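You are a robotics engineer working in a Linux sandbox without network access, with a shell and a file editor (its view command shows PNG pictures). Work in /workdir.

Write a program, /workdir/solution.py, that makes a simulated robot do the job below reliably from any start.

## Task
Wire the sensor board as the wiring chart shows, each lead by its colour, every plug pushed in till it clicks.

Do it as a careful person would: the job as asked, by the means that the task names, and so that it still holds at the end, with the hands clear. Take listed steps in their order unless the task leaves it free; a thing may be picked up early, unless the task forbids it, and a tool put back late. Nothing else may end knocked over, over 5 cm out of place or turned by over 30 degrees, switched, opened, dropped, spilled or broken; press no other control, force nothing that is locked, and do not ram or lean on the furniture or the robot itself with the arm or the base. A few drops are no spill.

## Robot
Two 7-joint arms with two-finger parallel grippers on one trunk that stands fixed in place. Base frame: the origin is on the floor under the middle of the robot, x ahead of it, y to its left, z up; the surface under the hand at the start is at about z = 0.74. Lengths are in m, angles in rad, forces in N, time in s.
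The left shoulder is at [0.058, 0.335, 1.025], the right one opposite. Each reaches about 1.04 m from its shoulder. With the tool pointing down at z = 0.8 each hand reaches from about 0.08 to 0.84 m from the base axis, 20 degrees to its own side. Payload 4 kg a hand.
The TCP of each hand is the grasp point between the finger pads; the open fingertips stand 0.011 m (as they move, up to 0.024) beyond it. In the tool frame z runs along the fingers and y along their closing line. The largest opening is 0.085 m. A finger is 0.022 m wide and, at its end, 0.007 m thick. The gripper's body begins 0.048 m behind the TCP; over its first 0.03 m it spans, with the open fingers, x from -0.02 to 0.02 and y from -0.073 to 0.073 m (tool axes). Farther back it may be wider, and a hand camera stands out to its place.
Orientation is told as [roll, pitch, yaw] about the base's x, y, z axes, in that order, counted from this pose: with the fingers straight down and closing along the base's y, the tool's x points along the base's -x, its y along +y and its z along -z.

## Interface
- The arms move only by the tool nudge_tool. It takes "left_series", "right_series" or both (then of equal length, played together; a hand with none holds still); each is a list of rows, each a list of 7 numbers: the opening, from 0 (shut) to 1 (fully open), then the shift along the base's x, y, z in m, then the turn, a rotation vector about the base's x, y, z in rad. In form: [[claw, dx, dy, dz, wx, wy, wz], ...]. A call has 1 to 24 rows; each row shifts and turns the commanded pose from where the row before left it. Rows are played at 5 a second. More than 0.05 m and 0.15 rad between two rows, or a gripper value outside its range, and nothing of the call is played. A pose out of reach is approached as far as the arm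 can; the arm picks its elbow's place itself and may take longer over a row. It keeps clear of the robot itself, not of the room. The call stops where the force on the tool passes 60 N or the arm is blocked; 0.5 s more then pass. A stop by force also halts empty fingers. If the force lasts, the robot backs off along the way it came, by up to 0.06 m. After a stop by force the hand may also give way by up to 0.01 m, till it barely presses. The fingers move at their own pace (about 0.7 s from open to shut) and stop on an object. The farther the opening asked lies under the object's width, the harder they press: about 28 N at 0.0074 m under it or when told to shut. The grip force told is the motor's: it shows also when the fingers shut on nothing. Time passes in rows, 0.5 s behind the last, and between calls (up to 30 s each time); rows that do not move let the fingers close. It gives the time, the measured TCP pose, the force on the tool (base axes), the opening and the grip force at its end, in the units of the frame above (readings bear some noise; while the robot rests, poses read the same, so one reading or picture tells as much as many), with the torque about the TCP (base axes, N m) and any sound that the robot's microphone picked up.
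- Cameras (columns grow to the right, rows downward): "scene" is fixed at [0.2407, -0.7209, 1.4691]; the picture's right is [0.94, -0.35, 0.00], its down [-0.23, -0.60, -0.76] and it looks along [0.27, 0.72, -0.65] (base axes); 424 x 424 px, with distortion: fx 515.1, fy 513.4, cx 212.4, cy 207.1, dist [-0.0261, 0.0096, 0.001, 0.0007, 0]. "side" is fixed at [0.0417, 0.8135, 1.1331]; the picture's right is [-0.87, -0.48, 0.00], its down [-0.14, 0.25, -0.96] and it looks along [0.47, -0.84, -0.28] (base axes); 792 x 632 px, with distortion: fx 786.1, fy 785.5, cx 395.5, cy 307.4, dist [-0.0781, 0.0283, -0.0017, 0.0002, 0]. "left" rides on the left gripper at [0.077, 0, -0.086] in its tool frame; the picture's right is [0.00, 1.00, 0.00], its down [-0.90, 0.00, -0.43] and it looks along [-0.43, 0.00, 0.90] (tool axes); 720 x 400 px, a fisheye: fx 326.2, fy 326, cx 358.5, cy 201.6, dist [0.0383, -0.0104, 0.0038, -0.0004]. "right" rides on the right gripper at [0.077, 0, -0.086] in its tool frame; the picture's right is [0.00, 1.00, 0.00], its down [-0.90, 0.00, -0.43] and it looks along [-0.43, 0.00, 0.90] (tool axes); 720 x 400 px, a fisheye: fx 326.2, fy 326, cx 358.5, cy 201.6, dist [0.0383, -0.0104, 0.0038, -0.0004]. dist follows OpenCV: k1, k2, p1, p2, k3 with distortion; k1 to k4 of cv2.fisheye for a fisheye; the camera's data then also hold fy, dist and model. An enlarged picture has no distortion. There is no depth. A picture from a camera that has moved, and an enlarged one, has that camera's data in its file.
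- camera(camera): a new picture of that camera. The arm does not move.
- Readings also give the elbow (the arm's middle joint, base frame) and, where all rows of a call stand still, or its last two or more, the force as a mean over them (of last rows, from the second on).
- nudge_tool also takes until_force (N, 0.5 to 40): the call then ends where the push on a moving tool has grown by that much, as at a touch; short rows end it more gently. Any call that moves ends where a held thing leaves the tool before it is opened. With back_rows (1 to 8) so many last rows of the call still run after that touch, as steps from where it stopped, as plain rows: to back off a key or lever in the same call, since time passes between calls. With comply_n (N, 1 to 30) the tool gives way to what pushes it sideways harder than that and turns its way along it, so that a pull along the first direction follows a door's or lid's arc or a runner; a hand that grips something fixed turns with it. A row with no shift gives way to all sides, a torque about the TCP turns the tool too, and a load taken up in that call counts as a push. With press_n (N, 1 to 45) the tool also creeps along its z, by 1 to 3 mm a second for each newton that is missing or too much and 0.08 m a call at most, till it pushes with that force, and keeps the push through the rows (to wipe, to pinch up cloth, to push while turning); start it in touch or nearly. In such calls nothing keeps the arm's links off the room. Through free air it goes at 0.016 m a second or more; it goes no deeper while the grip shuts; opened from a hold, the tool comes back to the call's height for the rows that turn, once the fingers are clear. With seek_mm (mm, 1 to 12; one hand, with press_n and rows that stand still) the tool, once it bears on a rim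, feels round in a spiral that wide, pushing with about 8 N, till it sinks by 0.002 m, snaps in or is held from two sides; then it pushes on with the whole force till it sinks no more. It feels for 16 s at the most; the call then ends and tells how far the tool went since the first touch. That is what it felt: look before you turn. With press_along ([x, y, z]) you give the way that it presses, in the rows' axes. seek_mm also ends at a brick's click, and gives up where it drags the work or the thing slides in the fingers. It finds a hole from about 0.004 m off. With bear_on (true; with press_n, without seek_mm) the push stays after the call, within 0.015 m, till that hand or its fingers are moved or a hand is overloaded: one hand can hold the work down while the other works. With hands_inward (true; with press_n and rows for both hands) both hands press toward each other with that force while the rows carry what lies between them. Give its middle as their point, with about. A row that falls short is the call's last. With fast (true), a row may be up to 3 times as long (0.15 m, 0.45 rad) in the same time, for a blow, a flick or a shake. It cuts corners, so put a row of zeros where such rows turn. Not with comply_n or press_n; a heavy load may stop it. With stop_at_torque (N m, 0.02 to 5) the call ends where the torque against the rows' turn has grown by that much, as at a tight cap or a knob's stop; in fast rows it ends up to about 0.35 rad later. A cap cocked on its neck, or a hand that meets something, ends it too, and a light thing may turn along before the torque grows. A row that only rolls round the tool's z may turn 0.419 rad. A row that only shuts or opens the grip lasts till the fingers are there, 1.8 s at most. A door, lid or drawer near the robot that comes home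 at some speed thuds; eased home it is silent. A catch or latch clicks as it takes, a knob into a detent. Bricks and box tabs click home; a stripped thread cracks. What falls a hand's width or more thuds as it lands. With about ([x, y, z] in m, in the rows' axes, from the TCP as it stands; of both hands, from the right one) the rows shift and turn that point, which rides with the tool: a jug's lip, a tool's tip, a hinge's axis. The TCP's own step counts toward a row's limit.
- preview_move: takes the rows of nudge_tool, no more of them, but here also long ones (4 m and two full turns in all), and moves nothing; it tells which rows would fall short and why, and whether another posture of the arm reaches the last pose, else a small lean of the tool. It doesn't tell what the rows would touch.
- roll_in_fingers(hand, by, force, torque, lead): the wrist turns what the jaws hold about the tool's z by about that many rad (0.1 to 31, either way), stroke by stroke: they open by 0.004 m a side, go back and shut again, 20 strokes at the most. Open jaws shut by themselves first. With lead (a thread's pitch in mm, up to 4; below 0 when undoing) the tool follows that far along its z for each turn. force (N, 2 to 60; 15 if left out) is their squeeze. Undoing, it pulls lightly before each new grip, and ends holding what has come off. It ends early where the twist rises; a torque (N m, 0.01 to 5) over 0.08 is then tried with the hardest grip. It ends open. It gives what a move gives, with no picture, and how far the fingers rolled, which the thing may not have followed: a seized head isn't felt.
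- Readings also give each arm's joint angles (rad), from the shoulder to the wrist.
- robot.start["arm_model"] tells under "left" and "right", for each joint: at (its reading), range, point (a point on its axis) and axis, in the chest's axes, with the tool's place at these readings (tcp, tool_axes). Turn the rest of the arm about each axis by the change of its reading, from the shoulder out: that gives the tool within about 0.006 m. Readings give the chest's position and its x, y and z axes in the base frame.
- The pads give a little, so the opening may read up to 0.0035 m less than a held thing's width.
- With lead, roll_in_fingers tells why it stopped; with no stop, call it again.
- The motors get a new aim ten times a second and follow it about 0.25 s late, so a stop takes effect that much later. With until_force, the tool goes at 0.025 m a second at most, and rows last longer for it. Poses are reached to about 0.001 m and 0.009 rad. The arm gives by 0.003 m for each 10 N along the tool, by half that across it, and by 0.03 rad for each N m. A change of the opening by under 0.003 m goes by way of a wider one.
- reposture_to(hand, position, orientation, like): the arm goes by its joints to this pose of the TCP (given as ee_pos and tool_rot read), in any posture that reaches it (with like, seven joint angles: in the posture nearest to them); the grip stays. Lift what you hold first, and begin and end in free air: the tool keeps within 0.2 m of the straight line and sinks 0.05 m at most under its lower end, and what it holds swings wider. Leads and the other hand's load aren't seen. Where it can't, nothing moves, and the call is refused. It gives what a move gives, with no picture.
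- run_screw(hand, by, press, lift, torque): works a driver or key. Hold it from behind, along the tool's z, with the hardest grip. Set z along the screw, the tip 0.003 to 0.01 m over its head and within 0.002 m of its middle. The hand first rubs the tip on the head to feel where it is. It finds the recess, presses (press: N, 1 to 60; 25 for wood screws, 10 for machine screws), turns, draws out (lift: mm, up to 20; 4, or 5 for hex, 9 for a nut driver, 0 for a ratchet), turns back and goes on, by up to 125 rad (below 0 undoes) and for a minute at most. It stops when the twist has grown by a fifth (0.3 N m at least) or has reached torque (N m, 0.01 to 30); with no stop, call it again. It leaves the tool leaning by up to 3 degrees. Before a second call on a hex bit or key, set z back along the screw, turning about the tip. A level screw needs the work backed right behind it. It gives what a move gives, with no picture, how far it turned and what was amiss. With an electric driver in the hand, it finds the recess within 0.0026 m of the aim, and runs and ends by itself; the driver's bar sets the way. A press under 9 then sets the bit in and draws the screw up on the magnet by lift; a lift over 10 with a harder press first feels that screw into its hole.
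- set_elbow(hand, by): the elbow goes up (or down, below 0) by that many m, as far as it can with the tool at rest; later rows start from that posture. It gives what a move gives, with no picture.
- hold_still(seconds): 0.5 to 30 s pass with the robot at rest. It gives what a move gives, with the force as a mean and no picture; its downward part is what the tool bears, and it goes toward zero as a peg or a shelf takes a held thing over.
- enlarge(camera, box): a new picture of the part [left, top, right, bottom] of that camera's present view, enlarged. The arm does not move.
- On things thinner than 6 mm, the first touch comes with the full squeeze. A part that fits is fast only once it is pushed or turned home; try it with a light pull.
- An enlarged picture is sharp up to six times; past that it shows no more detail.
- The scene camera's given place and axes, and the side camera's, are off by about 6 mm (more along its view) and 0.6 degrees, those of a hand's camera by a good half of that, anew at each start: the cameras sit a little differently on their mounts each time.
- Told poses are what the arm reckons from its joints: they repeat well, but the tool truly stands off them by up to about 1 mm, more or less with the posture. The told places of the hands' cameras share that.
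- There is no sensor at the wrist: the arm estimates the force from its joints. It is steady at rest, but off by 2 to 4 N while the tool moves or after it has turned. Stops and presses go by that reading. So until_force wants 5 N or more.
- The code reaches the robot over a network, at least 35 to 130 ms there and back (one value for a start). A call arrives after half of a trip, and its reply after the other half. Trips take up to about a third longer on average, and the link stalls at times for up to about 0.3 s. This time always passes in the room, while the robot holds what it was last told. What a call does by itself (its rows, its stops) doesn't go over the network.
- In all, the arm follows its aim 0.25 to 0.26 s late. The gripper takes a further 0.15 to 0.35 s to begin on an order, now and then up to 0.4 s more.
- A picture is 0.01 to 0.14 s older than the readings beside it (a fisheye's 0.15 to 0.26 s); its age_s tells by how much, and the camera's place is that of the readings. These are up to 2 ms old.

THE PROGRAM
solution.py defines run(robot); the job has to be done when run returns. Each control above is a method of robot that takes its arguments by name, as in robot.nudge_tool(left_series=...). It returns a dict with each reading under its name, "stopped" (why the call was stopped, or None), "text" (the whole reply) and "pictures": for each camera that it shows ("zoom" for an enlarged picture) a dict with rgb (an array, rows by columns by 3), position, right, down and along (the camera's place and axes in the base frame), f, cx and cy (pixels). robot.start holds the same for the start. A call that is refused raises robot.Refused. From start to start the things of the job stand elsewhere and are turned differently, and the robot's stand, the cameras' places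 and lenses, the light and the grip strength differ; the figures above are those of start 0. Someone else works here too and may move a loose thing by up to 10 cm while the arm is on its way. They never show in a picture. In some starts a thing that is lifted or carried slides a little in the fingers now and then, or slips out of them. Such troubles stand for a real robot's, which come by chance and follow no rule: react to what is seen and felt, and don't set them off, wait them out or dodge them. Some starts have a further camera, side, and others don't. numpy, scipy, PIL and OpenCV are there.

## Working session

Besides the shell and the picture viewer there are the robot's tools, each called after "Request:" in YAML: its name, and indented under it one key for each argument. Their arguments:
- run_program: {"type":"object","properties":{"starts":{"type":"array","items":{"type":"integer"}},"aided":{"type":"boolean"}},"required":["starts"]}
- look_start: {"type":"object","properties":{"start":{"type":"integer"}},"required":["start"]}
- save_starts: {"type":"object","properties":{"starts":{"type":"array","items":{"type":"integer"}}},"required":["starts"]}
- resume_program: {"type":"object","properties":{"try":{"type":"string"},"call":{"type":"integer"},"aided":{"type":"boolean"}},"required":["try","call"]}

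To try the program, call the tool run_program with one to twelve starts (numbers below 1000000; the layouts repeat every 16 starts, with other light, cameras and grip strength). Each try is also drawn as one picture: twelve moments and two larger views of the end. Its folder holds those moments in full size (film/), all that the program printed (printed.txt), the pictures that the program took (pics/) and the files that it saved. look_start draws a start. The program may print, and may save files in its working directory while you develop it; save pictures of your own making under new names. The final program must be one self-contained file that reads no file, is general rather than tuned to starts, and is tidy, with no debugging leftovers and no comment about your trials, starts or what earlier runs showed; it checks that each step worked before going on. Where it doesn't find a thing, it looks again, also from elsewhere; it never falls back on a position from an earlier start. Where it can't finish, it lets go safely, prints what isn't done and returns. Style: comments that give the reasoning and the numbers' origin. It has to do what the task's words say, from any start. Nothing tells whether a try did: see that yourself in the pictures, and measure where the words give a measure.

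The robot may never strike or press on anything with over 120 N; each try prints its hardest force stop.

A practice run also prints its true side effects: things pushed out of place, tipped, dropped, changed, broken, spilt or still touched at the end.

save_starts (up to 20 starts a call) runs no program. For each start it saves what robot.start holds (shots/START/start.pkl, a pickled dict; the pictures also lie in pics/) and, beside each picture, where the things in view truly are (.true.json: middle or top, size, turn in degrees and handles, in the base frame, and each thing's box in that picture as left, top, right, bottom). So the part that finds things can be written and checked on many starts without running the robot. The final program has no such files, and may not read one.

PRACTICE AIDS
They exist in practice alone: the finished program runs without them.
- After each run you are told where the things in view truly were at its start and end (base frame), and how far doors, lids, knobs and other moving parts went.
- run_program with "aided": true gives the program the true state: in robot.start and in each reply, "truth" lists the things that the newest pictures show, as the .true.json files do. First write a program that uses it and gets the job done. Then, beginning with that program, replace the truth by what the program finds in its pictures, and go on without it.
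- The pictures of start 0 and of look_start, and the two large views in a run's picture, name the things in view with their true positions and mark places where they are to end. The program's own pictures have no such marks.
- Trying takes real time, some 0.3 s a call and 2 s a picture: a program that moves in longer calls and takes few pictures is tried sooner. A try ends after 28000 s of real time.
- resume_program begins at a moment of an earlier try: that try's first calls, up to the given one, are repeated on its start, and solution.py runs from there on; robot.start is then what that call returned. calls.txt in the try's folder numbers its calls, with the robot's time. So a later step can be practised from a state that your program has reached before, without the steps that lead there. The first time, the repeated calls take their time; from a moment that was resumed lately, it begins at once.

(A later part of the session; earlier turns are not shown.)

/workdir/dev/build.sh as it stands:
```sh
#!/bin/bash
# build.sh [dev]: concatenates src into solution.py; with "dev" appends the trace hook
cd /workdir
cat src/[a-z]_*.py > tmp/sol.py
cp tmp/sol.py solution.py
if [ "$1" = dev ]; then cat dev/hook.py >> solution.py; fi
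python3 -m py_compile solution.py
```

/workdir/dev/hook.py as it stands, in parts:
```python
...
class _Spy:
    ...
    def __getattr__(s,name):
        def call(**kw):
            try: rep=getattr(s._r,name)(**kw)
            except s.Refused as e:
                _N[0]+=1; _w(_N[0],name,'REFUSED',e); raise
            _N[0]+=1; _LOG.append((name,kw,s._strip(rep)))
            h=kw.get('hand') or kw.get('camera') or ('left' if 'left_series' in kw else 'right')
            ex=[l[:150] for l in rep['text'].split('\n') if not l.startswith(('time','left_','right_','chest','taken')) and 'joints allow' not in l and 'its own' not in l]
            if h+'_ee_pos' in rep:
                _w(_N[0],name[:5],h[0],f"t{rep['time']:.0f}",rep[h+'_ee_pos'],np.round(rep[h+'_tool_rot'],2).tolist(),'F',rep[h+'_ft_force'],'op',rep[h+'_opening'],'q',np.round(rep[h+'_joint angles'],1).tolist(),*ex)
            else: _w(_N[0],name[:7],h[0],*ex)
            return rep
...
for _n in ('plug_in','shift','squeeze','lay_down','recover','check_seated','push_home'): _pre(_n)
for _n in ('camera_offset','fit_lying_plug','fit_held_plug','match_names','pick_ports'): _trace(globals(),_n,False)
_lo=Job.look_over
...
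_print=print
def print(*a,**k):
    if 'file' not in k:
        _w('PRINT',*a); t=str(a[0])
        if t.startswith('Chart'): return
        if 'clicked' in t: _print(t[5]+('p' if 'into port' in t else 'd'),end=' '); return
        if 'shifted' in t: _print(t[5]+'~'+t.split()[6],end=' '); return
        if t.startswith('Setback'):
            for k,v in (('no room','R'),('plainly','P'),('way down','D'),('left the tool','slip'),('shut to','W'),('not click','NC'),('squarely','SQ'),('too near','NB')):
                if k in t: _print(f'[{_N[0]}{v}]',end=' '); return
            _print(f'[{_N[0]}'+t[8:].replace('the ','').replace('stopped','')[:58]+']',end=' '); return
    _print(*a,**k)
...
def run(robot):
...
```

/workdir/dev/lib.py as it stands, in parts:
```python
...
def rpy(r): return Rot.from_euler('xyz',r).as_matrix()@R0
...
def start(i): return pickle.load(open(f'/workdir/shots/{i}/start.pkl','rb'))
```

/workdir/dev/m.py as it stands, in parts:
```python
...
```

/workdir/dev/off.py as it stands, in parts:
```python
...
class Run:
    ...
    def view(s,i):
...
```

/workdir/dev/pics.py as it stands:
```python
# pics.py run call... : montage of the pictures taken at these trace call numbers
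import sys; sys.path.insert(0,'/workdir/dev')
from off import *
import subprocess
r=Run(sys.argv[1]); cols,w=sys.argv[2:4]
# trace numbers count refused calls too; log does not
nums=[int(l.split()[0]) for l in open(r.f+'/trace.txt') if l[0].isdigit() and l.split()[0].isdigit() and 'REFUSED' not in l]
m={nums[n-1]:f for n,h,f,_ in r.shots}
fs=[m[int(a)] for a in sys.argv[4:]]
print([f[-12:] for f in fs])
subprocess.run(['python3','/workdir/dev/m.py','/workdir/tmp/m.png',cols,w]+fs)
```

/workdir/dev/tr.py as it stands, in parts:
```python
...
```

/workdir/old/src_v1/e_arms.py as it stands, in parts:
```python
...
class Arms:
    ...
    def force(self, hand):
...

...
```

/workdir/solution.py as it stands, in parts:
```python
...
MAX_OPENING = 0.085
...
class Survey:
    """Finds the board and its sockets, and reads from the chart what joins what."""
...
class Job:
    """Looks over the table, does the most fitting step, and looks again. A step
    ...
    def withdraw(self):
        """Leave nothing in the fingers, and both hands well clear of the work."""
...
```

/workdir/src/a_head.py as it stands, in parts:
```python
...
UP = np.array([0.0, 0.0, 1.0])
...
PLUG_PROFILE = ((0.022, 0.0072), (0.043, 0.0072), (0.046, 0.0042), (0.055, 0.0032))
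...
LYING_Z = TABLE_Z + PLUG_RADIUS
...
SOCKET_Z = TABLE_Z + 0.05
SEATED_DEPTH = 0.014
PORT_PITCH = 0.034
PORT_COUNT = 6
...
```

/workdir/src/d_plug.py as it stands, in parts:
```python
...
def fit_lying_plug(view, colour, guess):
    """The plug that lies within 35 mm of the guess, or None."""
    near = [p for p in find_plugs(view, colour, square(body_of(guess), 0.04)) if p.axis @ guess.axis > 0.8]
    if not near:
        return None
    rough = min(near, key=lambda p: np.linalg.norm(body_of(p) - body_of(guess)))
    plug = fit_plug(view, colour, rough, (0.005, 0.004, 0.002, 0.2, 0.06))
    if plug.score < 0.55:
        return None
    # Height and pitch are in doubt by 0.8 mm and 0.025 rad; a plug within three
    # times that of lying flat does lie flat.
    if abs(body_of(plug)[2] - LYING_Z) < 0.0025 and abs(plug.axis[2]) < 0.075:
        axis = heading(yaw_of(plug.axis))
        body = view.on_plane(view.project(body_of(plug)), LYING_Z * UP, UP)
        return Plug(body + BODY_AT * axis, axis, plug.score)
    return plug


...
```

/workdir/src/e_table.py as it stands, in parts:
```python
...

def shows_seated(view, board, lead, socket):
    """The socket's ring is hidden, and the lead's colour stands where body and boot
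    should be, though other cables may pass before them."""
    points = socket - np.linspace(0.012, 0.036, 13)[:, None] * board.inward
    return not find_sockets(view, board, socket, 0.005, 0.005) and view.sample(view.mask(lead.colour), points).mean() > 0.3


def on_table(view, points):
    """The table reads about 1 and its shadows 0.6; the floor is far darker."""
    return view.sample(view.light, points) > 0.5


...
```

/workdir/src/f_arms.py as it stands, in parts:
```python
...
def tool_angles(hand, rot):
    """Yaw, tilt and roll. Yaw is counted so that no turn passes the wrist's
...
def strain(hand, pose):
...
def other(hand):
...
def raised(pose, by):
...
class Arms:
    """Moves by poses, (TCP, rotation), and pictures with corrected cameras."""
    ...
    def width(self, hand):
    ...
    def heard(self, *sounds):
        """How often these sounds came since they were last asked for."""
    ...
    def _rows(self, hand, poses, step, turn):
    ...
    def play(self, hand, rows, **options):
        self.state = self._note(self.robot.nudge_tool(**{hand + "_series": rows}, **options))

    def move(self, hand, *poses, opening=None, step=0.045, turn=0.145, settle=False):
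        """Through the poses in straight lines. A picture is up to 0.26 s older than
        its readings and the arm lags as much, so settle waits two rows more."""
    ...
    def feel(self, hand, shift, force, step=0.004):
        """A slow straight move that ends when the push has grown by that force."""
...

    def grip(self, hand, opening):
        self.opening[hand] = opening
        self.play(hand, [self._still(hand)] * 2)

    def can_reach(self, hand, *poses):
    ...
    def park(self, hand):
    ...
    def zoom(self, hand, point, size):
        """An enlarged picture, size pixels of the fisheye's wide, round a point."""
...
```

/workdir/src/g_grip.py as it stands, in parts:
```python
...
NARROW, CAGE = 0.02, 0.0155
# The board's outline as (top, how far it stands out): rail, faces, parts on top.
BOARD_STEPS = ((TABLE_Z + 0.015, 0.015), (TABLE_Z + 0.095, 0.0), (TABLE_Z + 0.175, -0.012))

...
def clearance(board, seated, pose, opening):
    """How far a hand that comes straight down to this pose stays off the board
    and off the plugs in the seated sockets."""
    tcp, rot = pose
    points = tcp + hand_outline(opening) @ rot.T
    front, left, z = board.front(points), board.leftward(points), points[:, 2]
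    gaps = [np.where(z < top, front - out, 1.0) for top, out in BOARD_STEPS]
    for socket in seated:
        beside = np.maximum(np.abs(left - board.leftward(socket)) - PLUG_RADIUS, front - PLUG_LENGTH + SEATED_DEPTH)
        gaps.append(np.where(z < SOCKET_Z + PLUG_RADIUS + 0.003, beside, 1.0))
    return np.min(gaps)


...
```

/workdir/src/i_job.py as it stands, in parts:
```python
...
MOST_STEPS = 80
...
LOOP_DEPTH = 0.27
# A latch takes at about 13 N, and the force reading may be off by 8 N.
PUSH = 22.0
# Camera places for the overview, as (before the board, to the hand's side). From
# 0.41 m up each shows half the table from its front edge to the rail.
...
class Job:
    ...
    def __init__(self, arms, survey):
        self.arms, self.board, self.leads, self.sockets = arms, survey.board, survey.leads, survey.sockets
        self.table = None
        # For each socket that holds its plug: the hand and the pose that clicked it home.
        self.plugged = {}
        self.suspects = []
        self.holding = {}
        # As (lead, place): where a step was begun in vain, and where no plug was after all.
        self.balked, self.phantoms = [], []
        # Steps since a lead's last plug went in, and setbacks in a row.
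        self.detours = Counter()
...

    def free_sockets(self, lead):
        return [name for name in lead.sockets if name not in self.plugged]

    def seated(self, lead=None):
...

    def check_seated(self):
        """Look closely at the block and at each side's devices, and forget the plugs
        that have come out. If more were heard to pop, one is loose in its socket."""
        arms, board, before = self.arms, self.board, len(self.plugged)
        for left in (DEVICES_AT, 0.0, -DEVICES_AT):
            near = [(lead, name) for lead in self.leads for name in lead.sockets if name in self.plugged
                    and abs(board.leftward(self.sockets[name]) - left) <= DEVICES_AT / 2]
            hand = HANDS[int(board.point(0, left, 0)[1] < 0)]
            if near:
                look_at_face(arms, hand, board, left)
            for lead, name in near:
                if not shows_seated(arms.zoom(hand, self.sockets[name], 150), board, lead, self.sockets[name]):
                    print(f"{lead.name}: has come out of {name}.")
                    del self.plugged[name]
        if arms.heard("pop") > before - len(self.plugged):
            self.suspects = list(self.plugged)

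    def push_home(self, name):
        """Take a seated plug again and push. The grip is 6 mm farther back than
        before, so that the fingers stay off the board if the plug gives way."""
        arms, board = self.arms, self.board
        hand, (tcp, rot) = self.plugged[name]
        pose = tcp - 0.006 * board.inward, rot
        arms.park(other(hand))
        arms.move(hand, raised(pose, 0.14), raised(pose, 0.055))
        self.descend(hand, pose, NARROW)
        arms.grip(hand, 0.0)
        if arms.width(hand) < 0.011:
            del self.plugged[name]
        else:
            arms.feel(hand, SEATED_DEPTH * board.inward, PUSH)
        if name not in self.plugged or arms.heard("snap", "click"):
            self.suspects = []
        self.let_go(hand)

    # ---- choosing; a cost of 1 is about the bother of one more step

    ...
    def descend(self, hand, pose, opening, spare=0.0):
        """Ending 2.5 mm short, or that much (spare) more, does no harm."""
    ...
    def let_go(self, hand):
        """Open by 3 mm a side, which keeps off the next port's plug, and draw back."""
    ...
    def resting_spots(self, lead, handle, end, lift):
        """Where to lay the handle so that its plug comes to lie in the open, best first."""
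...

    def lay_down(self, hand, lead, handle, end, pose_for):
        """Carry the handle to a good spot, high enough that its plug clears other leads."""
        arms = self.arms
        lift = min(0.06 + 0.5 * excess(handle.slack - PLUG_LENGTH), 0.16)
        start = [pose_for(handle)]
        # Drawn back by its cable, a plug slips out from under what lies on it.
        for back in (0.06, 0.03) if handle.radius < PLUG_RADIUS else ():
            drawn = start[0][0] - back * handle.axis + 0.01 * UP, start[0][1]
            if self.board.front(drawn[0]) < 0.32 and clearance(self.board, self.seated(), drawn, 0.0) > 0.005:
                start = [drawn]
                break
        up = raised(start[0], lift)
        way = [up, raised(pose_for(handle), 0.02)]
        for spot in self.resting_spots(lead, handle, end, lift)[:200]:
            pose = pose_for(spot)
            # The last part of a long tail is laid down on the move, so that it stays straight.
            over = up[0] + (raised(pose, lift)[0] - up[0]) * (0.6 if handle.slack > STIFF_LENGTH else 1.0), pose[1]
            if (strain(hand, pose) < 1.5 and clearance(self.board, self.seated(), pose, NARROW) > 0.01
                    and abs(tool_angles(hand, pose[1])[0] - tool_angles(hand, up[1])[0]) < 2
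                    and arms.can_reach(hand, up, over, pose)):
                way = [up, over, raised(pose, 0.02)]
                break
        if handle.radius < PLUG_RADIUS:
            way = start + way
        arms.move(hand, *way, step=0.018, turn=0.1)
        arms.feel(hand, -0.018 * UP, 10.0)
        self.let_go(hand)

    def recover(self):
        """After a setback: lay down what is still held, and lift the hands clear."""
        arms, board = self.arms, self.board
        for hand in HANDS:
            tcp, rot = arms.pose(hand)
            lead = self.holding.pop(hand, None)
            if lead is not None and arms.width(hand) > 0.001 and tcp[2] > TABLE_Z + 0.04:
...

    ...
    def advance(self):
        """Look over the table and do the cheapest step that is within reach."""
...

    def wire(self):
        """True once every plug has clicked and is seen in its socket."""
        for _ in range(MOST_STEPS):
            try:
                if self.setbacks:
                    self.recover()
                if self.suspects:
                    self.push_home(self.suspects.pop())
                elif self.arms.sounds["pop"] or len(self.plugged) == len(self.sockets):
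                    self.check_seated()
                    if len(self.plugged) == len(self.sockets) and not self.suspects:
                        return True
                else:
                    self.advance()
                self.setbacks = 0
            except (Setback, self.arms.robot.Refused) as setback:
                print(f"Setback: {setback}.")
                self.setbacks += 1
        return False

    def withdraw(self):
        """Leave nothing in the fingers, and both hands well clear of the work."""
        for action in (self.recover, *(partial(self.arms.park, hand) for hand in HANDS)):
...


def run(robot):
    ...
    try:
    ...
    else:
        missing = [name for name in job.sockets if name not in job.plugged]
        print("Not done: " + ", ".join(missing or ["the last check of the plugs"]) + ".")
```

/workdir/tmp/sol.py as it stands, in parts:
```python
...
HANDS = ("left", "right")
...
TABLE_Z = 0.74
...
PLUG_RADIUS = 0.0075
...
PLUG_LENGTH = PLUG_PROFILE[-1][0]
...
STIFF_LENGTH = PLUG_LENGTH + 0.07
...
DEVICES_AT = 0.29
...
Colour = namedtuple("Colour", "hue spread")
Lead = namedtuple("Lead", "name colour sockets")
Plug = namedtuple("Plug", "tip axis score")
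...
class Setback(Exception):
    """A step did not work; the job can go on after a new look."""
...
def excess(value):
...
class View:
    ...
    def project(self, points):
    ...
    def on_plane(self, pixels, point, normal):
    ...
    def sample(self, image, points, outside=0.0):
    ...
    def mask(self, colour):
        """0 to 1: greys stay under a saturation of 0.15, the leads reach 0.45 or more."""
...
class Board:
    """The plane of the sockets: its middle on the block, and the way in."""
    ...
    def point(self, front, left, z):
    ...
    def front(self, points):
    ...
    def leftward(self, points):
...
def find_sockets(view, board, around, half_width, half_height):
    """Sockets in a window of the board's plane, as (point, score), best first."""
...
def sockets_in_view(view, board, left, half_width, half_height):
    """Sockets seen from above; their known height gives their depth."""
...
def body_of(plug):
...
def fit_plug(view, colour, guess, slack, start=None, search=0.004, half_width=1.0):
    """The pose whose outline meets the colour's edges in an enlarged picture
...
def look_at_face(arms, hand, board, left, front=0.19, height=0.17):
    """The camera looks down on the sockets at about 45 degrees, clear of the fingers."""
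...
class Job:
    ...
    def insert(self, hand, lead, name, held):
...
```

```bash
cd /workdir; cat tmp/ov.py; cat > tmp/t20.py <<'EOF'
# depth of seated plugs in the final check pictures
import sys; sys.path.insert(0,'/workdir/dev')
from off import *
import re
def load(name):
    r=Run(name); j=pickle.load(open(r.f+'/job.pkl','rb'))
    board=S.Board(j['middle'],j['yaw']); leads=[S.Lead(n,S.Colour(*c),s) for n,c,s in j['leads']]
    return r,board,leads,j['sockets']
def raw_sockets(r,board):
    out=[]
    for i,(n,h,f,st) in enumerate(r.shots[:5]):
        v=r.view(i)
        if v.origin[2]>1.05: continue
        left=board.leftward(v.origin)
        out+=[(h,p) for p in S.sockets_in_view(v,board,left,0.16,0.012)]
    return out
def checks(r,board,leads,sockets):
    res={}
    for i,(n,h,f,st) in list(enumerate(r.shots))[-10:]:
        v=r.view(i); p=v.on_plane(np.array(v.light.shape[::-1])/2,board.middle,board.inward)
        name=min(sockets,key=lambda k:np.linalg.norm(sockets[k]-p))
        res[name]=(h,v,[l for l in leads if name in l.sockets][0])
    return res
if __name__=='__main__':
  for name in sys.argv[1:]:
    r,board,leads,sockets=load(name); raw=raw_sockets(r,board)
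    line=name+' '; line2=' '*len(name)+' ';line3=line2
    for k,(h,v,lead) in checks(r,board,leads,sockets).items():
        hh,p=min(raw,key=lambda x:np.linalg.norm(x[1]-sockets[k]))
        g=S.Plug(sockets[k]+S.SEATED_DEPTH*board.inward,board.inward,1)
        f=S.fit_plug(v,lead.colour,g,(0.003,0.002,0.0002,0.03,0.02))
        line+=f"{lead.name[-1]}{k[0]}{'' if h==hh else '*'}{board.front(S.body_of(f))*1000:5.1f}/{f.score:.1f} "
        line2+=f"  {'' if h==hh else '*'}{board.front(p)*1000:5.1f}     "
    print(line); print(line2)
EOF
python3 tmp/t20.py $(ls runs | grep -E '^01[45]')
```

```text
import sys,re,pickle; sys.path[:0]=['/workdir/dev','/workdir/tmp']
from off import *
def steps(name):
    """yield (run, board, leads, sockets, plugged, views, callno) for each overview"""
    r=Run(name); j=pickle.load(open(r.f+'/job.pkl','rb'))
    board=S.Board(j['middle'],j['yaw']); H=[l[1] for l in j['leads']]
    leads=[S.Lead(l[0],S.Colour(*l[1]) if isinstance(l[1],tuple) else S.Colour(float(l[1]),min([30.]+[S.hues_apart(l[1],h)/2 for h in H if h!=l[1]])),l[2]) for l in j['leads']]
    lines=open(r.f+'/trace.txt').read().split('\n')
    nums=[int(l.split()[0]) for l in lines if l[:1].isdigit() and l.split()[0].isdigit() and 'REFUSED' not in l]
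    idx={nums[n-1]:i for i,(n,h,f,_) in enumerate(r.shots)}
    plugged=set(); cams=[]
    r.idx=idx
    for l in lines:
        m=re.match(r'(\d+) camera',l)
        if m: cams.append(int(m.group(1)))
        m=re.match(r'PRINT .*clicked into (.*)\.',l)
        if m: plugged.add(m.group(1))
        m=re.match(r'PRINT .*come out of (.*)\.',l)
        if m: plugged.discard(m.group(1))
        if l.startswith('   > table'):
            yield r,board,leads,j['sockets'],set(plugged),(lambda c=cams[-2:]:[r.view(idx[x]) for x in c]),cams[-1]
014_start14 3t 20.6/1.0 5t 22.5/1.0 1p 21.8/1.0 3p 21.8/0.5 4p 22.2/1.0 5p 23.8/1.0 6p 23.0/1.0 1t 21.0/1.0 4t 21.5/1.0 6t 21.3/1.0 
               -1.0        -0.2         0.0         0.5         0.7         1.0         1.1        -1.6        -0.0        -0.8     
014_start2 3t 22.0/1.0 5t 22.0/1.0 1p* 21.3/1.0 3p* 21.3/0.5 4p* 21.4/1.0 5p* 22.5/0.9 6p* 21.7/1.0 1t 21.1/1.0 4t 22.6/1.0 6t 22.9/1.0 
              -0.7        -0.4       *  0.4       *  0.5       *  0.6       *  0.7       *  0.7        -1.4         0.1        -0.7     
014_start3 3t 20.4/1.0 5t 20.6/1.0 1p 22.7/1.0 3p 22.5/0.5 4p 22.6/1.0 5p 23.2/1.0 6p 22.4/0.9 1t 20.2/1.0 4t 22.3/1.0 6t 20.8/1.0 
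              -1.3        -0.8         0.6         0.8         0.8         1.1         1.1        -1.4        -0.5        -1.0     
014_start4 3t 22.5/1.0 5t 22.5/1.0 1p 21.2/1.0 3p 21.6/0.5 4p 21.7/1.0 5p 23.2/1.0 6p 22.8/1.0 1t 22.3/1.0 4t 22.5/1.0 6t 23.6/1.0 
               0.5         0.7        -0.2        -0.4        -0.5        -0.5        -0.5         0.4         0.5         0.4     
015_start10 3t 22.9/1.0 5t 22.8/1.0 1p 22.4/1.0 3p 22.5/0.6 4p 22.3/1.0 5p 22.7/1.0 6p 22.1/1.0 1t 22.8/1.0 4t 23.0/1.0 6t 22.1/1.0 
                1.0         1.3        -0.6        -0.6        -0.8        -0.8        -0.9         0.3         1.2         0.7     
015_start11 3t 21.9/1.0 5t 22.7/1.0 1p 21.6/1.0 3p 21.5/0.5 4p 22.9/1.0 5p 22.7/0.9 6p 23.3/1.0 1t 21.5/1.0 4t 23.0/1.0 6t 21.6/1.0 
               -0.0         0.2        -0.7         0.0         0.3         0.8         0.9        -1.3         0.5        -0.4     
015_start12 3t 19.1/1.0 5t 21.1/1.0 1p 22.5/1.0 3p 23.4/0.5 4p 22.1/1.0 5p 24.1/1.0 6p 22.0/1.0 1t 22.8/1.0 4t 21.8/1.0 6t 21.7/1.0 
               -0.9        -0.2         0.8         0.5         0.2         0.1        -0.1         0.1        -0.6        -0.3     
015_start5 3t 20.8/1.0 5t 22.3/1.0 1p 22.7/1.0 3p 21.6/0.5 4p 26.1/1.0 5p 21.5/0.9 6p 22.0/0.9 1t 20.8/1.0 4t 24.8/1.0 6t 21.2/1.0 
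              -0.0         0.5        -0.1        -0.0        -0.0         0.2         0.2        -1.2         0.9        -0.2     
015_start6 3t 23.7/1.0 5t 22.7/1.0 1p* 22.2/1.0 3p* 23.2/0.6 4p* 21.5/1.0 5p* 21.4/0.9 6p* 21.9/1.0 1t 22.6/1.0 4t 21.2/1.0 6t 23.1/1.0 
              -0.1        -0.5       *  0.4       *  0.1       * -0.1       * -0.1       * -0.5         0.9        -0.6         0.1     
015_start7 3t 21.3/1.0 5t 22.5/1.0 1p 21.5/1.0 3p 21.7/0.5 4p 22.0/1.0 5p 22.4/1.0 6p 23.0/1.0 1t 21.6/1.0 4t 20.7/1.0 6t 21.9/1.0 
              -0.9         0.8        -0.5         0.1         0.3         0.7         0.9         0.0        -0.7        -0.4     
015_start8 3t 23.4/1.0 5t 22.1/1.0 1p 21.5/0.9 3p 22.3/0.5 4p 22.2/1.0 5p 22.2/0.9 6p 22.1/0.9 1t 21.4/1.0 4t 21.9/1.0 6t 21.8/1.0 
               0.4        -1.1         0.0         0.2         0.3         0.4         0.4        -0.4        -0.0        -0.3     
015_start9 3t 22.1/1.0 5t 21.3/1.0 1p* 25.2/1.0 3p* 23.4/0.6 4p* 22.4/1.0 5p* 22.4/0.9 6p* 22.1/0.9 1t 22.2/1.0 4t 22.1/1.0 6t 21.6/1.0 
               0.1        -0.4       *  0.0       *  0.2       *  0.1       *  0.2       *  0.2        -0.2        -0.1        -0.1     
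```

```bash
cd /workdir; cat > tmp/t21.py <<'EOF'
from t20 import *
from multiprocessing import Pool
def one(name):
    r,board,leads,sockets=load(name); raw=raw_sockets(r,board); out=[]
    for k,(h,v,lead) in checks(r,board,leads,sockets).items():
        hh,p=min(raw,key=lambda x:np.linalg.norm(x[1]-sockets[k]))
        g=S.Plug(sockets[k]+0.011*board.inward,board.inward,1); row=[]
        for sl in ((0.003,0.002,0.0002,0.03,0.02),(0.003,0.002,0.001,0.06,0.06),(0.003,0.002,0.002,0.1,0.1)):
            f=S.fit_plug(v,lead.colour,g,sl)
            for at in (0.033,0.022,0.011,0.0):
                q=v.on_plane(v.project(f.tip-at*f.axis),S.SOCKET_Z*S.UP,S.UP)
                row.append(1000*(board.front(q)-at+0.011))
        out.append((name,lead.name[-1]+k[0],h==hh,1000*board.front(p),row))
    return out
res=sum(Pool(4).map(one,sys.argv[1:]),[])
bad=[x for x in res if (x[0],x[1]) in (('015_start5','4p'),('015_start5','4t'),('015_start9','1p'))]
good=[x for x in res if x not in bad]
G=np.array([x[4] for x in good]); R=np.array([x[3]*x[2] for x in good]); B=np.array([x[4] for x in bad]); RB=np.array([x[3]*x[2] for x in bad])
np.set_printoptions(precision=2,suppress=True,linewidth=150)
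print('mean',G.mean(0));print('sd',G.std(0));print('max',G.max(0)); print(B)
G=G-R[:,None];B=B-RB[:,None]
print('mean',G.mean(0));print('sd',G.std(0));print('max',G.max(0)); print(B)
pickle.dump(res,open('/workdir/tmp/t21.pkl','wb'))
EOF
cd tmp; nproc; python3 t21.py $(ls ../runs | grep -E '^01[45]')
```

```text
2
mean [ 0.11 -0.22 -0.6  -1.02  0.09 -0.37 -0.89 -1.48  0.09 -0.41 -0.98 -1.63]
sd [0.82 0.77 0.77 0.84 0.82 0.76 0.76 0.83 0.82 0.76 0.76 0.83]
max [2.14 1.32 1.16 1.03 2.12 1.13 1.05 1.2  2.12 1.06 1.07 1.22]
[[4.13 3.6  2.98 2.3  4.13 3.47 2.7  1.83 4.13 3.4  2.56 1.59]
 [2.84 2.73 2.61 2.47 2.84 2.66 2.47 2.24 2.83 2.64 2.41 2.14]
 [3.17 2.68 2.11 1.48 3.16 2.54 1.82 1.   3.15 2.5  1.73 0.83]]
mean [ 0.15 -0.18 -0.56 -0.98  0.13 -0.33 -0.85 -1.44  0.12 -0.37 -0.94 -1.59]
sd [0.67 0.59 0.57 0.64 0.67 0.58 0.55 0.63 0.67 0.58 0.55 0.64]
max [2.03 1.22 0.95 0.81 2.02 1.08 0.71 0.44 2.01 1.04 0.64 0.32]
[[4.14 3.6  2.99 2.3  4.14 3.47 2.7  1.84 4.13 3.4  2.56 1.6 ]
 [1.89 1.78 1.66 1.52 1.89 1.72 1.52 1.29 1.88 1.69 1.46 1.19]
 [3.17 2.68 2.11 1.48 3.16 2.54 1.82 1.   3.15 2.5  1.73 0.83]]
```

```bash
cd /workdir; python3 - <<'EOF'
import re
def sub(f,a,b):
    s=open(f).read(); assert s.count(a)==1,(f,a,s.count(a)); open(f,'w').write(s.replace(a,b))
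# ---- head
sub('src/a_head.py','SEATED_DEPTH = 0.014\n','SEATED_DEPTH = 0.011\n')
# ---- plug
sub('src/d_plug.py','''    # times that of lying flat does lie flat.
    if abs(body_of(plug)[2] - LYING_Z) < 0.0025 and abs(plug.axis[2]) < 0.075:''','''    # times that of lying flat does lie flat, as does one that would dip into the table.
    if body_of(plug)[2] - LYING_Z < 0.0025 and plug.axis[2] < 0.075:''')
s=open('src/d_plug.py').read()
s+='''

def shows_plugged(view, board, lead, socket):
    """The socket's ring is hidden, and the lead's colour stands where body and boot
    should be, though other cables may pass before them."""
    points = socket - np.linspace(0.012, 0.036, 13)[:, None] * board.inward
    return not find_sockets(view, board, socket, 0.005, 0.005) and view.sample(view.mask(lead.colour), points).mean() > 0.3


def shows_home(view, board, lead, socket):
    """A tug can draw a plug out by 2 or 3 mm without a sound. The body's front edge
    tells that to 0.8 mm, also if the plug sags. Only half of the outline shows
    where the plug has the block's colour."""
    guess = Plug(socket + SEATED_DEPTH * board.inward, board.inward, 1.0)
    plug = fit_plug(view, lead.colour, guess, (0.003, 0.002, 0.001, 0.06, 0.06))
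    to_edge = PLUG_PROFILE[0][0]
    edge = view.on_plane(view.project(plug.tip - to_edge * plug.axis), SOCKET_Z * UP, UP)
    return plug.score > 0.35 and board.front(edge) < to_edge - SEATED_DEPTH + 0.0012
'''
open('src/d_plug.py','w').write(s)
s=open('src/e_table.py').read()
a=s.index('def shows_seated'); b=s.index('def on_table')
open('src/e_table.py','w').write(s[:a]+s[b:])
EOF
grep -n SEATED_DEPTH src/*
```

```text
src/a_head.py:46:SEATED_DEPTH = 0.011
src/d_plug.py:182:    guess = Plug(socket + SEATED_DEPTH * board.inward, board.inward, 1.0)
src/d_plug.py:186:    return plug.score > 0.35 and board.front(edge) < to_edge - SEATED_DEPTH + 0.0012
src/g_grip.py:79:        beside = np.maximum(np.abs(left - board.leftward(socket)) - PLUG_RADIUS, front - PLUG_LENGTH + SEATED_DEPTH)
src/i_job.py:42:            return socket - (PLUG_LENGTH - SEATED_DEPTH) * self.board.inward
src/i_job.py:88:            arms.feel(hand, SEATED_DEPTH * board.inward, PUSH)
src/i_job.py:282:            if clearance(board, [], at(-SEATED_DEPTH), CAGE) < 0.001:
src/i_job.py:286:            arms.feel(hand, at(-2 * SEATED_DEPTH)[0] - arms.pose(hand)[0], PUSH)
```

```bash
cd /workdir; python3 - <<'EOF'
def sub(f,a,b):
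    s=open(f).read(); assert s.count(a)==1,(f,a,s.count(a)); open(f,'w').write(s.replace(a,b))
def between(f,a,b,new):
    s=open(f).read(); i=s.index(a); j=s.index(b,i); open(f,'w').write(s[:i]+new+s[j:])
J='src/i_job.py'
sub('src/g_grip.py','''# The board's outline as (top, how far it stands out): rail, faces, parts on top.
BOARD_STEPS = ((TABLE_Z + 0.015, 0.015), (TABLE_Z + 0.095, 0.0), (TABLE_Z + 0.175, -0.012))''',
'''# The board's outline as (top, how far it stands out, how far from the block's
# middle it begins): the rail, the faces, and the parts on top of the devices.
BOARD_STEPS = ((TABLE_Z + 0.015, 0.015, 0.0), (TABLE_Z + 0.095, 0.0, 0.0), (TABLE_Z + 0.175, -0.012, 0.12))''')
sub('src/g_grip.py','gaps = [np.where(z < top, front - out, 1.0) for top, out in BOARD_STEPS]',
 'gaps = [np.where((z < top) & (np.abs(left) >= begin), front - out, 1.0) for top, out, begin in BOARD_STEPS]')
sub(J,'''# A latch takes at about 13 N, and the force reading may be off by 8 N.
PUSH = 22.0
''','''# A latch takes at about 13 N, and the force reading may be off by 8 N. The arm
# gives under that push, so it aims this far beyond the plug's seat.
PUSH, OVERTRAVEL = 22.0, 0.017
# A latch lets go at 12 N; a loose lead that is dragged needs far less than this.
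TUG = 8.0
''')
sub(J,'''        self.suspects = []
        self.holding = {}
''','''        # Plugs pushed home once more since leads were last moved.
        self.pressed = set()
        self.holding = {}
''')
between(J,'    def check_seated(self):','    # ---- choosing','''    def check_seated(self):
        """Look closely at the block and at each side's devices. Plugs that have
        come out are forgotten; the sockets of those that stand out are returned."""
        arms, board, proud = self.arms, self.board, []
        for left in (DEVICES_AT, 0.0, -DEVICES_AT):
            near = [(lead, name) for lead in self.leads for name in lead.sockets if name in self.plugged
                    and abs(board.leftward(self.sockets[name]) - left) <= DEVICES_AT / 2]
            hand = HANDS[int(board.point(0, left, 0)[1] < 0)]
            if near:
                look_at_face(arms, hand, board, left)
            for lead, name in near:
                seen = arms.zoom(hand, self.sockets[name], 150), board, lead, self.sockets[name]
                if not shows_plugged(*seen):
                    print(f"{lead.name}: has come out of {name}.")
                    del self.plugged[name]
                elif name not in self.pressed and not shows_home(*seen):
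                    proud.append(name)
        return proud

    def push_home(self, name):
        """Take a plug in its socket again and push till it stops. The grip is 6 mm
        farther back than before, so that the fingers stay off the board."""
        arms, board = self.arms, self.board
        hand, (tcp, rot) = self.plugged[name]
        pose = tcp - 0.006 * board.inward, rot
        arms.park(other(hand))
        arms.move(hand, raised(pose, 0.14), raised(pose, 0.055), opening=NARROW)
        self.descend(hand, pose, NARROW)
        arms.grip(hand, 0.0)
        if arms.width(hand) < 0.011 or not arms.feel(hand, (0.006 + OVERTRAVEL) * board.inward, PUSH):
            raise Setback(f"the plug in {name} could not be pushed home")
        self.pressed.add(name)
        print(f"The plug in {name} is pushed home once more.")
        self.let_go(hand)

''')
sub(J,'CAGE) < 0.001:','CAGE) < 0.003:')
sub(J,'at(-2 * SEATED_DEPTH)[0]','at(-SEATED_DEPTH - OVERTRAVEL)[0]')
between(J,'    def lay_down(self','    def recover','''    def lay_down(self, hand, lead, handle, end, pose_for):
        """Carry the handle to a good spot, high enough that its plug clears other leads."""
        arms = self.arms
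        lift = min(0.06 + 0.5 * excess(handle.slack - PLUG_LENGTH), 0.16)
        down, way = pose_for(handle), []
        # Drawn back by its cable, a plug slips out from under what lies on it.
        for back in (0.06, 0.03) if handle.radius < PLUG_RADIUS else ():
            drawn = down[0] - back * handle.axis + 0.01 * UP, down[1]
            if self.board.front(drawn[0]) < 0.32 and clearance(self.board, self.seated(), drawn, 0.0) > 0.005:
                way = [drawn]
                break
        up = raised(way[0] if way else down, lift)
        way.append(up)
        for spot in self.resting_spots(lead, handle, end, lift)[:200]:
            pose = pose_for(spot)
            # The last part of a long tail is laid down on the move, so that it stays straight.
            over = up[0] + (raised(pose, lift)[0] - up[0]) * (0.6 if handle.slack > STIFF_LENGTH else 1.0), pose[1]
            if (strain(hand, pose) < 1.5 and clearance(self.board, self.seated(), pose, NARROW) > 0.01
                    and abs(tool_angles(hand, pose[1])[0] - tool_angles(hand, up[1])[0]) < 2
                    and arms.can_reach(hand, up, over, pose)):
                way, down = way + [over], pose
                break
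        if arms.tow(hand, way + [raised(down, 0.02)], TUG):
            arms.feel(hand, -0.018 * UP, 10.0)
        else:
            # The cable is caught on another lead. Slacken it by 30 mm and lay it down there.
            print(f"{lead.name}: is caught, and is laid down early.")
            tcp, rot = arms.pose(hand)
            back = (pose_for(handle)[0] - tcp) * [1, 1, 0]
            arms.move(hand, (tcp + back * 0.03 / max(np.linalg.norm(back), 0.03), rot), step=0.015)
            arms.feel(hand, (down[0][2] + 0.002 - tcp[2]) * UP, 10.0, 0.01)
        self.let_go(hand)

''')
between(J,'    def wire(self):','    def withdraw','''    def wire(self):
        """True once every plug has clicked and is seen to be home in its socket."""
        for _ in range(MOST_STEPS):
            try:
                if self.setbacks:
                    self.recover()
                # A latch that lets go is heard to pop.
                proud = self.check_seated() if self.arms.heard("pop") or not self.open_sockets() else []
                if self.open_sockets():
                    self.pressed.clear()
                    self.advance()
                elif proud:
                    self.push_home(proud[self.setbacks % len(proud)])
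                else:
                    return True
                self.setbacks = 0
            except (Setback, self.arms.robot.Refused) as setback:
                print(f"Setback: {setback}.")
                self.setbacks += 1
        return False

''')
sub(J,'''    def free_sockets(self, lead):
''','''    def open_sockets(self):
        return [name for name in self.sockets if name not in self.plugged]

    def free_sockets(self, lead):
''')
sub(J,'''        missing = [name for name in job.sockets if name not in job.plugged]
        print("Not done: " + ", ".join(missing or ["the last check of the plugs"]) + ".")''','''        print("Not done: " + ", ".join(job.open_sockets() or ["the last check of the plugs"]) + ".")''')
sub('src/f_arms.py','''    def grip(self, hand, opening):''','''    def tow(self, hand, poses, force):
        """Slowly through the poses; False if it ends early because the pull has grown by that force."""
        rows = self._rows(hand, poses, 0.03, 0.1)
        for first in range(0, len(rows), 24):
            self.play(hand, rows[first:first + 24], until_force=force)
            if self.state["stopped"]:
                return False
        return True

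    def grip(self, hand, opening):''')
EOF
grep -n "left the tool\|stopped" runs/015_start6/trace.txt | grep -v "as much as" | cut -c1-400; grep -h "stopped in" runs/01[345]*/trace.txt | sed 's/.*stopped in row [0-9]* //' | cut -c1-90 | sort | uniq -c
```

```text
129:86 nudge r t181 [0.505, -0.031, 0.8489] [0.0, -0.2, -0.85] F [0.7, -3.2, 3.2] op 0.0 q [0.3, 0.9, -0.7, 1.5, -2.3, -1.1, -2.1] heard: thud stopped in row 9 (right hand): the held thing left the tool; the commanded pose is now the measured one
130:PRINT Setback: the right hand was stopped in row 9 (right hand): the held thing left the tool; the commanded pose is now the measured one.
     75 (left hand): the force on the tool changed by as much as was asked; the commanded pose now
      1 (left hand): the held thing left the tool; the commanded pose is now the measured one
      1 (left hand): the held thing left the tool; the commanded pose is now the measured one.
      1 (right hand): the arm was blocked; the commanded pose is now the measured one
      1 (right hand): the arm was blocked; the commanded pose is now the measured one.
     94 (right hand): the force on the tool changed by as much as was asked; the commanded pose no
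      2 (right hand): the held thing left the tool; the commanded pose is now the measured one
      2 (right hand): the held thing left the tool; the commanded pose is now the measured one.
```

```bash
cd /workdir; python3 - <<'EOF'
def sub(f,a,b):
    s=open(f).read(); assert s.count(a)==1,(f,a,s.count(a)); open(f,'w').write(s.replace(a,b))
sub('src/f_arms.py','''rows}, **options))
''','''rows}, **options))
        if "left the tool" in str(self.state["stopped"]):
            raise Setback(f"a lead slipped out of the {hand} hand")
''')
sub('dev/hook.py',"('left the tool','slip')","('slipped','slip')")
sub('dev/hook.py',"        if t.startswith('Setback'):","""        if 'is caught' in t: _print(f'[{_N[0]}caught]',end=' '); return
        if 'once more' in t: _print(f'[{_N[0]}home '+t.split()[-6]+('p' if 'in port' in t else 'd')+']',end=' '); return
        if t.startswith('Setback'):""")
sub('dev/hook.py',"'match_names','pick_ports')","'match_names','pick_ports','shows_home','shows_plugged')")
EOF
cat > dev/resume.py <<'EOF'
# resume.py RUN CALL: dev build that takes the job up after that trace call (a nudge with both hands empty)
import sys,re,subprocess; sys.path.insert(0,'/workdir/dev')
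subprocess.run(['/workdir/dev/build.sh','dev'])
from off import *
name,call=sys.argv[1],int(sys.argv[2]); r=Run(name); j=pickle.load(open(r.f+'/job.pkl','rb'))
lines=open(r.f+'/trace.txt').read().split('\n')
nums=[int(l.split()[0]) for l in lines if l[:1].isdigit() and l.split()[0].isdigit() and 'REFUSED' not in l]
plugged={}; n=0
for l in lines:
    m=re.match(r'(\d+) ',l)
    if m: n=int(m.group(1))
    if n>call: break
    m=re.match(r'PRINT .*clicked into (.*)\.',l)
    if m:
        _,kw,rep=r.log[nums.index(n)+1]; h='left' if 'left_series' in kw else 'right'
        plugged[m.group(1)]=(h,rep[h+'_ee_pos'],rpy(rep[h+'_tool_rot']).tolist())
    m=re.match(r'PRINT .*come out of (.*)\.',l)
    if m: plugged.pop(m.group(1))
D=dict(grey={h:r.grey[h].tolist() for h in S.HANDS},off={h:r.off[h].tolist() for h in S.HANDS},middle=j['middle'].tolist(),yaw=j['yaw'],leads=j['leads'],sockets={k:v.tolist() for k,v in j['sockets'].items()},plugged=plugged)
open('/workdir/solution.py','a').write(f'''
_D={D!r}
def _run(robot):
    robot.start=dict(robot.hold_still(seconds=0.5)); robot.start['pictures']={{h:robot.camera(camera=h)['pictures'][h] for h in HANDS}}
    arms=Arms(robot); arms.grey=_D['grey']; arms.offset={{h:np.array(v) for h,v in _D['off'].items()}}
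    arms.opening={{h:min(arms.width(h),MAX_OPENING) for h in HANDS}}
    sv=Survey(arms); sv.board=Board(_D['middle'],_D['yaw']); sv.leads=[Lead(n,Colour(*c),s) for n,c,s in _D['leads']]; sv.sockets={{k:np.array(v) for k,v in _D['sockets'].items()}}
    job=Job(arms,sv); job.plugged={{k:(h,(np.array(t),np.array(R))) for k,(h,t,R) in _D['plugged'].items()}}
    done=job.wire(); job.withdraw(); print('done',done)
''')
EOF
python3 dev/resume.py 015_start5 308; tail -12 solution.py | cut -c1-200
```

```text
    except Exception: _print(_tb.format_exc()); _w(_tb.format_exc())
    finally:
        _pk.dump(_LOG,open('log.pkl','wb')); _print('real s',round(_t.time()-_T0))

_D={'grey': {'left': [134.0, 129.0, 121.0], 'right': [118.0, 115.0, 109.0]}, 'off': {'left': [4.579714462890627e-05, -0.002432707446883646, 9.676195223723213e-06], 'right': [0.004378981352743461, 0.00
def _run(robot):
    robot.start=dict(robot.hold_still(seconds=0.5)); robot.start['pictures']={h:robot.camera(camera=h)['pictures'][h] for h in HANDS}
    arms=Arms(robot); arms.grey=_D['grey']; arms.offset={h:np.array(v) for h,v in _D['off'].items()}
    arms.opening={h:min(arms.width(h),MAX_OPENING) for h in HANDS}
    sv=Survey(arms); sv.board=Board(_D['middle'],_D['yaw']); sv.leads=[Lead(n,Colour(*c),s) for n,c,s in _D['leads']]; sv.sockets={k:np.array(v) for k,v in _D['sockets'].items()}
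    job=Job(arms,sv); job.plugged={k:(h,(np.array(t),np.array(R))) for k,(h,t,R) in _D['plugged'].items()}
    done=job.wire(); job.withdraw(); print('done',done)
```

Request:
resume_program:
  try: "015_start5"
  call: 308

```text
start 5: the program ran to its end; ended at 663 s after 65 calls; force stops 0; side effects: none; picture: runs/016_start5/film.png
truly, at the start (base frame, m): yellow lead middle [0.459, 0.175, 0.747]; yellow plug middle [0.5, 0.013, 0.747], turned -158.0 degrees; yellow plug middle [0.539, 0.029, 0.747], turned -158.0 degrees; purple lead middle [0.414, -0.296, 0.743]; purple plug middle [0.443, -0.128, 0.747], turned 163.0 degrees; purple plug middle [0.483, -0.14, 0.747], turned 162.0 degrees; blue lead middle [0.576, 0.261, 0.744]; blue plug middle [0.621, 0.098, 0.747], turned -160.0 degrees; blue plug middle [0.66, 0.112, 0.747], turned -157.0 degrees; green lead middle [0.489, 0.283, 0.744]; green plug middle [0.417, 0.128, 0.747], turned 162.0 degrees; green plug middle [0.458, 0.115, 0.747], turned 162.0 degrees; orange lead middle [0.647, -0.288, 0.743]; orange plug middle [0.608, -0.121, 0.747], turned -174.0 degrees; orange plug middle [0.65, -0.117, 0.747], turned -175.0 degrees
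truly, at the end (base frame, m): yellow lead middle [0.648, 0.213, 0.783]; yellow plug middle [0.693, 0.017, 0.79], turned -95.0 degrees; yellow plug middle [0.693, 0.375, 0.791], turned -71.0 degrees; purple lead middle [0.608, 0.038, 0.775]; purple plug middle [0.693, 0.22, 0.79], turned 9.0 degrees; purple plug middle [0.693, -0.051, 0.79], turned -90.0 degrees; blue lead middle [0.56, -0.044, 0.769]; blue plug middle [0.693, -0.19, 0.789], turned -91.0 degrees; blue plug middle [0.693, 0.085, 0.789], turned -101.0 degrees; green lead middle [0.615, -0.111, 0.779]; green plug middle [0.693, -0.285, 0.79], turned 117.0 degrees; green plug middle [0.693, -0.085, 0.79], turned -85.0 degrees; orange lead middle [0.585, -0.152, 0.768]; orange plug middle [0.693, -0.017, 0.789], turned -102.0 degrees; orange plug middle [0.693, -0.38, 0.789], turned -64.0 degrees
[23home 4p] [46home 4d] done True
real s 1342
```

```bash
cd /workdir; python3 dev/tr.py 016_start5 14 50 | grep -vE 'enlarge|sockets|plugged' | cut -c1-200
```

```text
14 nudge r t598 [.6242,-.2901,.9132] [.0,-.42,-.01] F [.2,.3,-.8] op .0853
   > shows_home  = True
   > shows_home  = False
   > shows_home  = True
## push_home [port 4]
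18 nudge r t601 [.6786,-.016,.864] [-.0,-.18,.0] F [1.0,.2,-.6] op .0199
19 nudge r t602 [.6781,-.0161,.8637] [-.0,-.18,.0] F [1.3,.4,-.8] op .0199
20 nudge r t603 [.6784,-.0178,.8309] [-.01,-.18,-.0] F [.8,.2,-1.0] op .0199
21 nudge r t604 [.6773,-.0163,.8096] [-.01,-.17,-.0] F [.0,-.9,1.2] op .0199
22 nudge r t606 [.6774,-.0164,.8099] [-.0,-.17,-.0] F [-.3,-1.1,1.1] op .0147
23 nudge r t607 [.681,-.0162,.8104] [-.02,-.16,-.0] F [-1.8,-.6,1.1] op .0145 stopped in row 5 (right hand): FORCE
PRINT The plug in port 4 is pushed home once more.
24 nudge r t608 [.682,-.016,.8099] [-.01,-.17,.0] F [.5,.1,-.5] op .0212
25 nudge r t610 [.6531,-.0155,.9385] [-.01,-.17,.0] F [1.6,.2,-1.9] op .0212
## check_seated []
26 nudge r t615 [.321,-.5594,1.1005] [-.0,-.0,-.0] F [.7,.3,-.9] op .0853
27 nudge l t618 [.6262,.2907,.9133] [.0,-.42,.0] F [-1.3,-.8,1.5] op .0853
   > shows_home  = True
   > shows_home  = True
30 nudge l t620 [.6253,.0001,.9123] [.0,-.42,-.0] F [-.2,-.3,.9] op .0853
   > shows_home  = True
   > shows_home  = True
   > shows_home  = True
   > shows_home  = True
36 nudge l t626 [.3201,.5594,1.0999] [-.01,.0,-.0] F [-1.6,1.0,1.1] op .0853
37 nudge r t629 [.6238,-.2891,.9125] [.0,-.42,-.0] F [.7,-.3,-.6] op .0853
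   > shows_home  = True
   > shows_home  = False
   > shows_home  = True
## push_home [the device for port 4]
41 nudge r t632 [.6781,-.3815,.8632] [-.0,-.18,.0] F [1.6,.5,-.8] op .0204
42 nudge r t633 [.678,-.3815,.8632] [-.0,-.18,.0] F [1.5,.5,-1.0] op .0204
43 nudge r t634 [.6781,-.3788,.8298] [-.0,-.18,.0] F [1.7,-.1,.4] op .0204
44 nudge r t636 [.6789,-.38,.8078] [-.0,-.18,.0] F [.0,.4,.2] op .0204
45 nudge r t637 [.6789,-.3797,.8079] [-.0,-.18,.0] F [-.5,.9,.0] op .0147
46 nudge r t638 [.6817,-.3799,.808] [-.0,-.17,.0] F [-4.0,.6,.1] op .0147 stopped in row 5 (right hand): FORCE
PRINT The plug in the device for port 4 is pushed home once more.
47 nudge r t640 [.6819,-.3803,.8082] [-.0,-.18,.0] F [-.5,.3,-.9] op .0212
48 nudge r t642 [.6522,-.3804,.9373] [-.0,-.19,.0] F [-.9,.0,-1.1] op .0212
## check_seated []
49 nudge r t644 [.3211,-.5593,1.1007] [.0,-.0,-.0] F [.6,.8,-2.3] op .0853
50 nudge l t647 [.6256,.2904,.9133] [.0,-.42,-.01] F [-1.5,1.8,-.3] op .0853
```

```bash
cd /workdir; cat runs/015_start10/printed.txt; python3 dev/tr.py 015_start10 195 300 | grep -E '##|PRINT|heard|table|enlarge|fit_|clutter|stopped' | grep -v recover | cut -c1-200; python3 dev/tr.py 015_start10 280 290 full | grep nudge | cut -c1-220
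```

```text
4d 4p 1p 1d 6d 6p 3~93 3d [168R] 3~77 3p [213P] [222R] [231R] [240R] [249R] [258P] [267R] [283 right hand was  in row 2 (right hand): arm was blocked; c] lead 6: has come out of port 6.
lead 6: has come out of the device for port 6.
6d 6p 5d [367P] [376R] 5~374 5p All leads are plugged in.
real s 929
## squeeze [left,lead 3,H([.435,.128] yaw -96 s .034)]
201 enlarge l
   > fit_held_plug  = P([.6013,.0668,.8056] yaw -0 pitch .9 sc 1.00)
203 nudge l t393 [.6355,.0668,.8079] [.0,-.16,-.0] F [2.5,-1.4,-.5] op .0147 heard: snap stopped in row 9 (left hand): FORCE
PRINT lead 3: clicked into port 3.
   > table 5: 257/-65/120
## plug_in [right,lead 5,P([.3868,.014] yaw 120 sc .80),port 5]
213 enlarge r
   > fit_lying_plug  = None
PRINT Setback: no plug of lead 5 is plainly there.
   > table
## shift [lead 5,None]
222 enlarge r
   > clutter XXXXXXXXXXXXXXXXXXXX
PRINT Setback: lead 5 has no room for the fingers there.
   > table 5: 258/-64/120
## shift [lead 5,P([.3861,.0143] yaw 120 sc .81)]
231 enlarge r
   > clutter XXXXXXXXXXXXXXXXXXXX
PRINT Setback: lead 5 has no room for the fingers there.
   > table 5: 259/-65/120
## shift [lead 5,P([.3855,.014] yaw 120 sc .81)]
240 enlarge r
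   > clutter XXXXXXXXXXXXXXXXXXXX
PRINT Setback: lead 5 has no room for the fingers there.
   > table
## shift [lead 5,None]
249 enlarge r
   > clutter XXXXXXXXXXXXXXXXXXXX
PRINT Setback: lead 5 has no room for the fingers there.
   > table 5: 258/-64/120
## plug_in [right,lead 5,P([.3861,.0143] yaw 120 sc .80),port 5]
258 enlarge r
   > fit_lying_plug  = None
PRINT Setback: no plug of lead 5 is plainly there.
   > table 5: 257/-64/120
## shift [lead 5,P([.3868,.0146] yaw 120 sc .80)]
267 enlarge r
   > clutter XXXXXXXXXXXXXX
PRINT Setback: lead 5 has no room for the fingers there.
   > table 5: 258/-65/126
## shift [lead 5,P([.3829,.0119] yaw 126 sc .81)]
276 enlarge r
   > clutter XXXXXXXXXoXoXoXo
## squeeze [right,lead 5,H([.47,-.148] yaw 102 s .186)]
## lay_down [right,lead 5,H([.47,-.148] yaw 102 s .186),[.3829,.0119]]
283 nudge r t548 [.4402,-.3474,.7914] [-.11,-.1,1.8] F [4.9,8.5,1.8] op .0032 stops so far: 1 stopped in row 2 (right hand): the arm was blocked
PRINT Setback: the right hand was stopped in row 2 (right hand): the arm was blocked
## lay_down [right,lead 5,H([.44,-.347] yaw 103 s .034),None]
288 nudge r t554 [.4409,-.3525,.7695] [-.0,-.18,1.8] F [.4,-1.7,-.4] op .0088 heard: pop stops so far: 1
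289 nudge r t556 [.4189,-.3648,.8961] [.01,-.18,1.79] F [.1,-2.3,-3.1] op .0088 heard: pop stops so far: 1
## check_seated []
292 enlarge l
294 enlarge l
295 enlarge l
296 enlarge l
297 enlarge l
PRINT lead 6: has come out of port 6.
300 enlarge r
280 nudge r t540 [.4698,-.1478,.7642] [-.0,.0,1.79] F [-2.3,-.4,3.6] op .0032 q [-.2,1.1,-1.2,1.8,-2.0,-1.1,.4]
282 nudge r t546 [.4359,-.3488,.8143] [-.06,-.05,1.8] F [22.6,21.8,-.8] op .0032 q [-.9,1.0,-1.3,2.1,-2.0,-1.1,.8]
283 nudge r t548 [.4402,-.3474,.7914] [-.11,-.1,1.8] F [4.9,8.5,1.8] op .0032 q [-.9,1.1,-1.3,2.1,-1.9,-1.0,.8] stops so far: 1 stopped in row 2 (right hand): the arm was blocked
284 nudge r t548 [.4403,-.3477,.7917] [-.11,-.1,1.8] F [5.3,8.9,.7] op .0032 q [-.9,1.1,-1.3,2.1,-1.9,-1.0,.8] stops so far: 1
286 nudge r t550 [.4417,-.3502,.7874] [-.0,-.19,1.8] F [7.0,12.1,1.6] op .0032 q [-.9,1.1,-1.3,2.0,-2.0,-1.1,.9] stops so far: 1
287 nudge r t552 [.4412,-.3517,.7696] [-.0,-.19,1.8] F [7.2,6.6,.6] op .0032 q [-.9,1.2,-1.3,2.0,-2.0,-1.0,.9] stops so far: 1
288 nudge r t554 [.4409,-.3525,.7695] [-.0,-.18,1.8] F [.4,-1.7,-.4] op .0088 q [-.9,1.2,-1.3,2.0,-2.0,-1.0,.9] heard: pop stops so far: 1
289 nudge r t556 [.4189,-.3648,.8961] [.01,-.18,1.79] F [.1,-2.3,-3.1] op .0088 q [-1.1,1.0,-1.5,1.9,-2.3,-1.3,1.1] heard: pop stops so far: 1
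290 nudge r t560 [.3193,-.5593,1.1005] [.0,.0,-.0] F [1.8,-6.5,.7] op .0848 q [-1.8,.4,-1.5,1.6,-2.7,-1.6,.3] stops so far: 1
```

```bash
cd /workdir; python3 dev/tr.py 015_start10 205 276 | grep camera | tr '\n' ';'; python3 dev/pics.py 015_start10 3 430 213 222 231 249 267 276; cp tmp/m.png tmp/m2.png; python3 dev/pics.py 015_start10 2 720 207 209 270 272
```

```text
207 camera l;209 camera r;216 camera r;218 camera l;225 camera r;227 camera l;234 camera r;236 camera l;243 camera r;245 camera l;252 camera r;254 camera l;261 camera r;263 camera l;270 camera r;272 camera l;['249_zoom.png', '259_zoom.png', '269_zoom.png', '288_zoom.png', '307_zoom.png', '317_zoom.png']
['242_left.png', '45_right.png', '10_right.png', '313_left.png']
```

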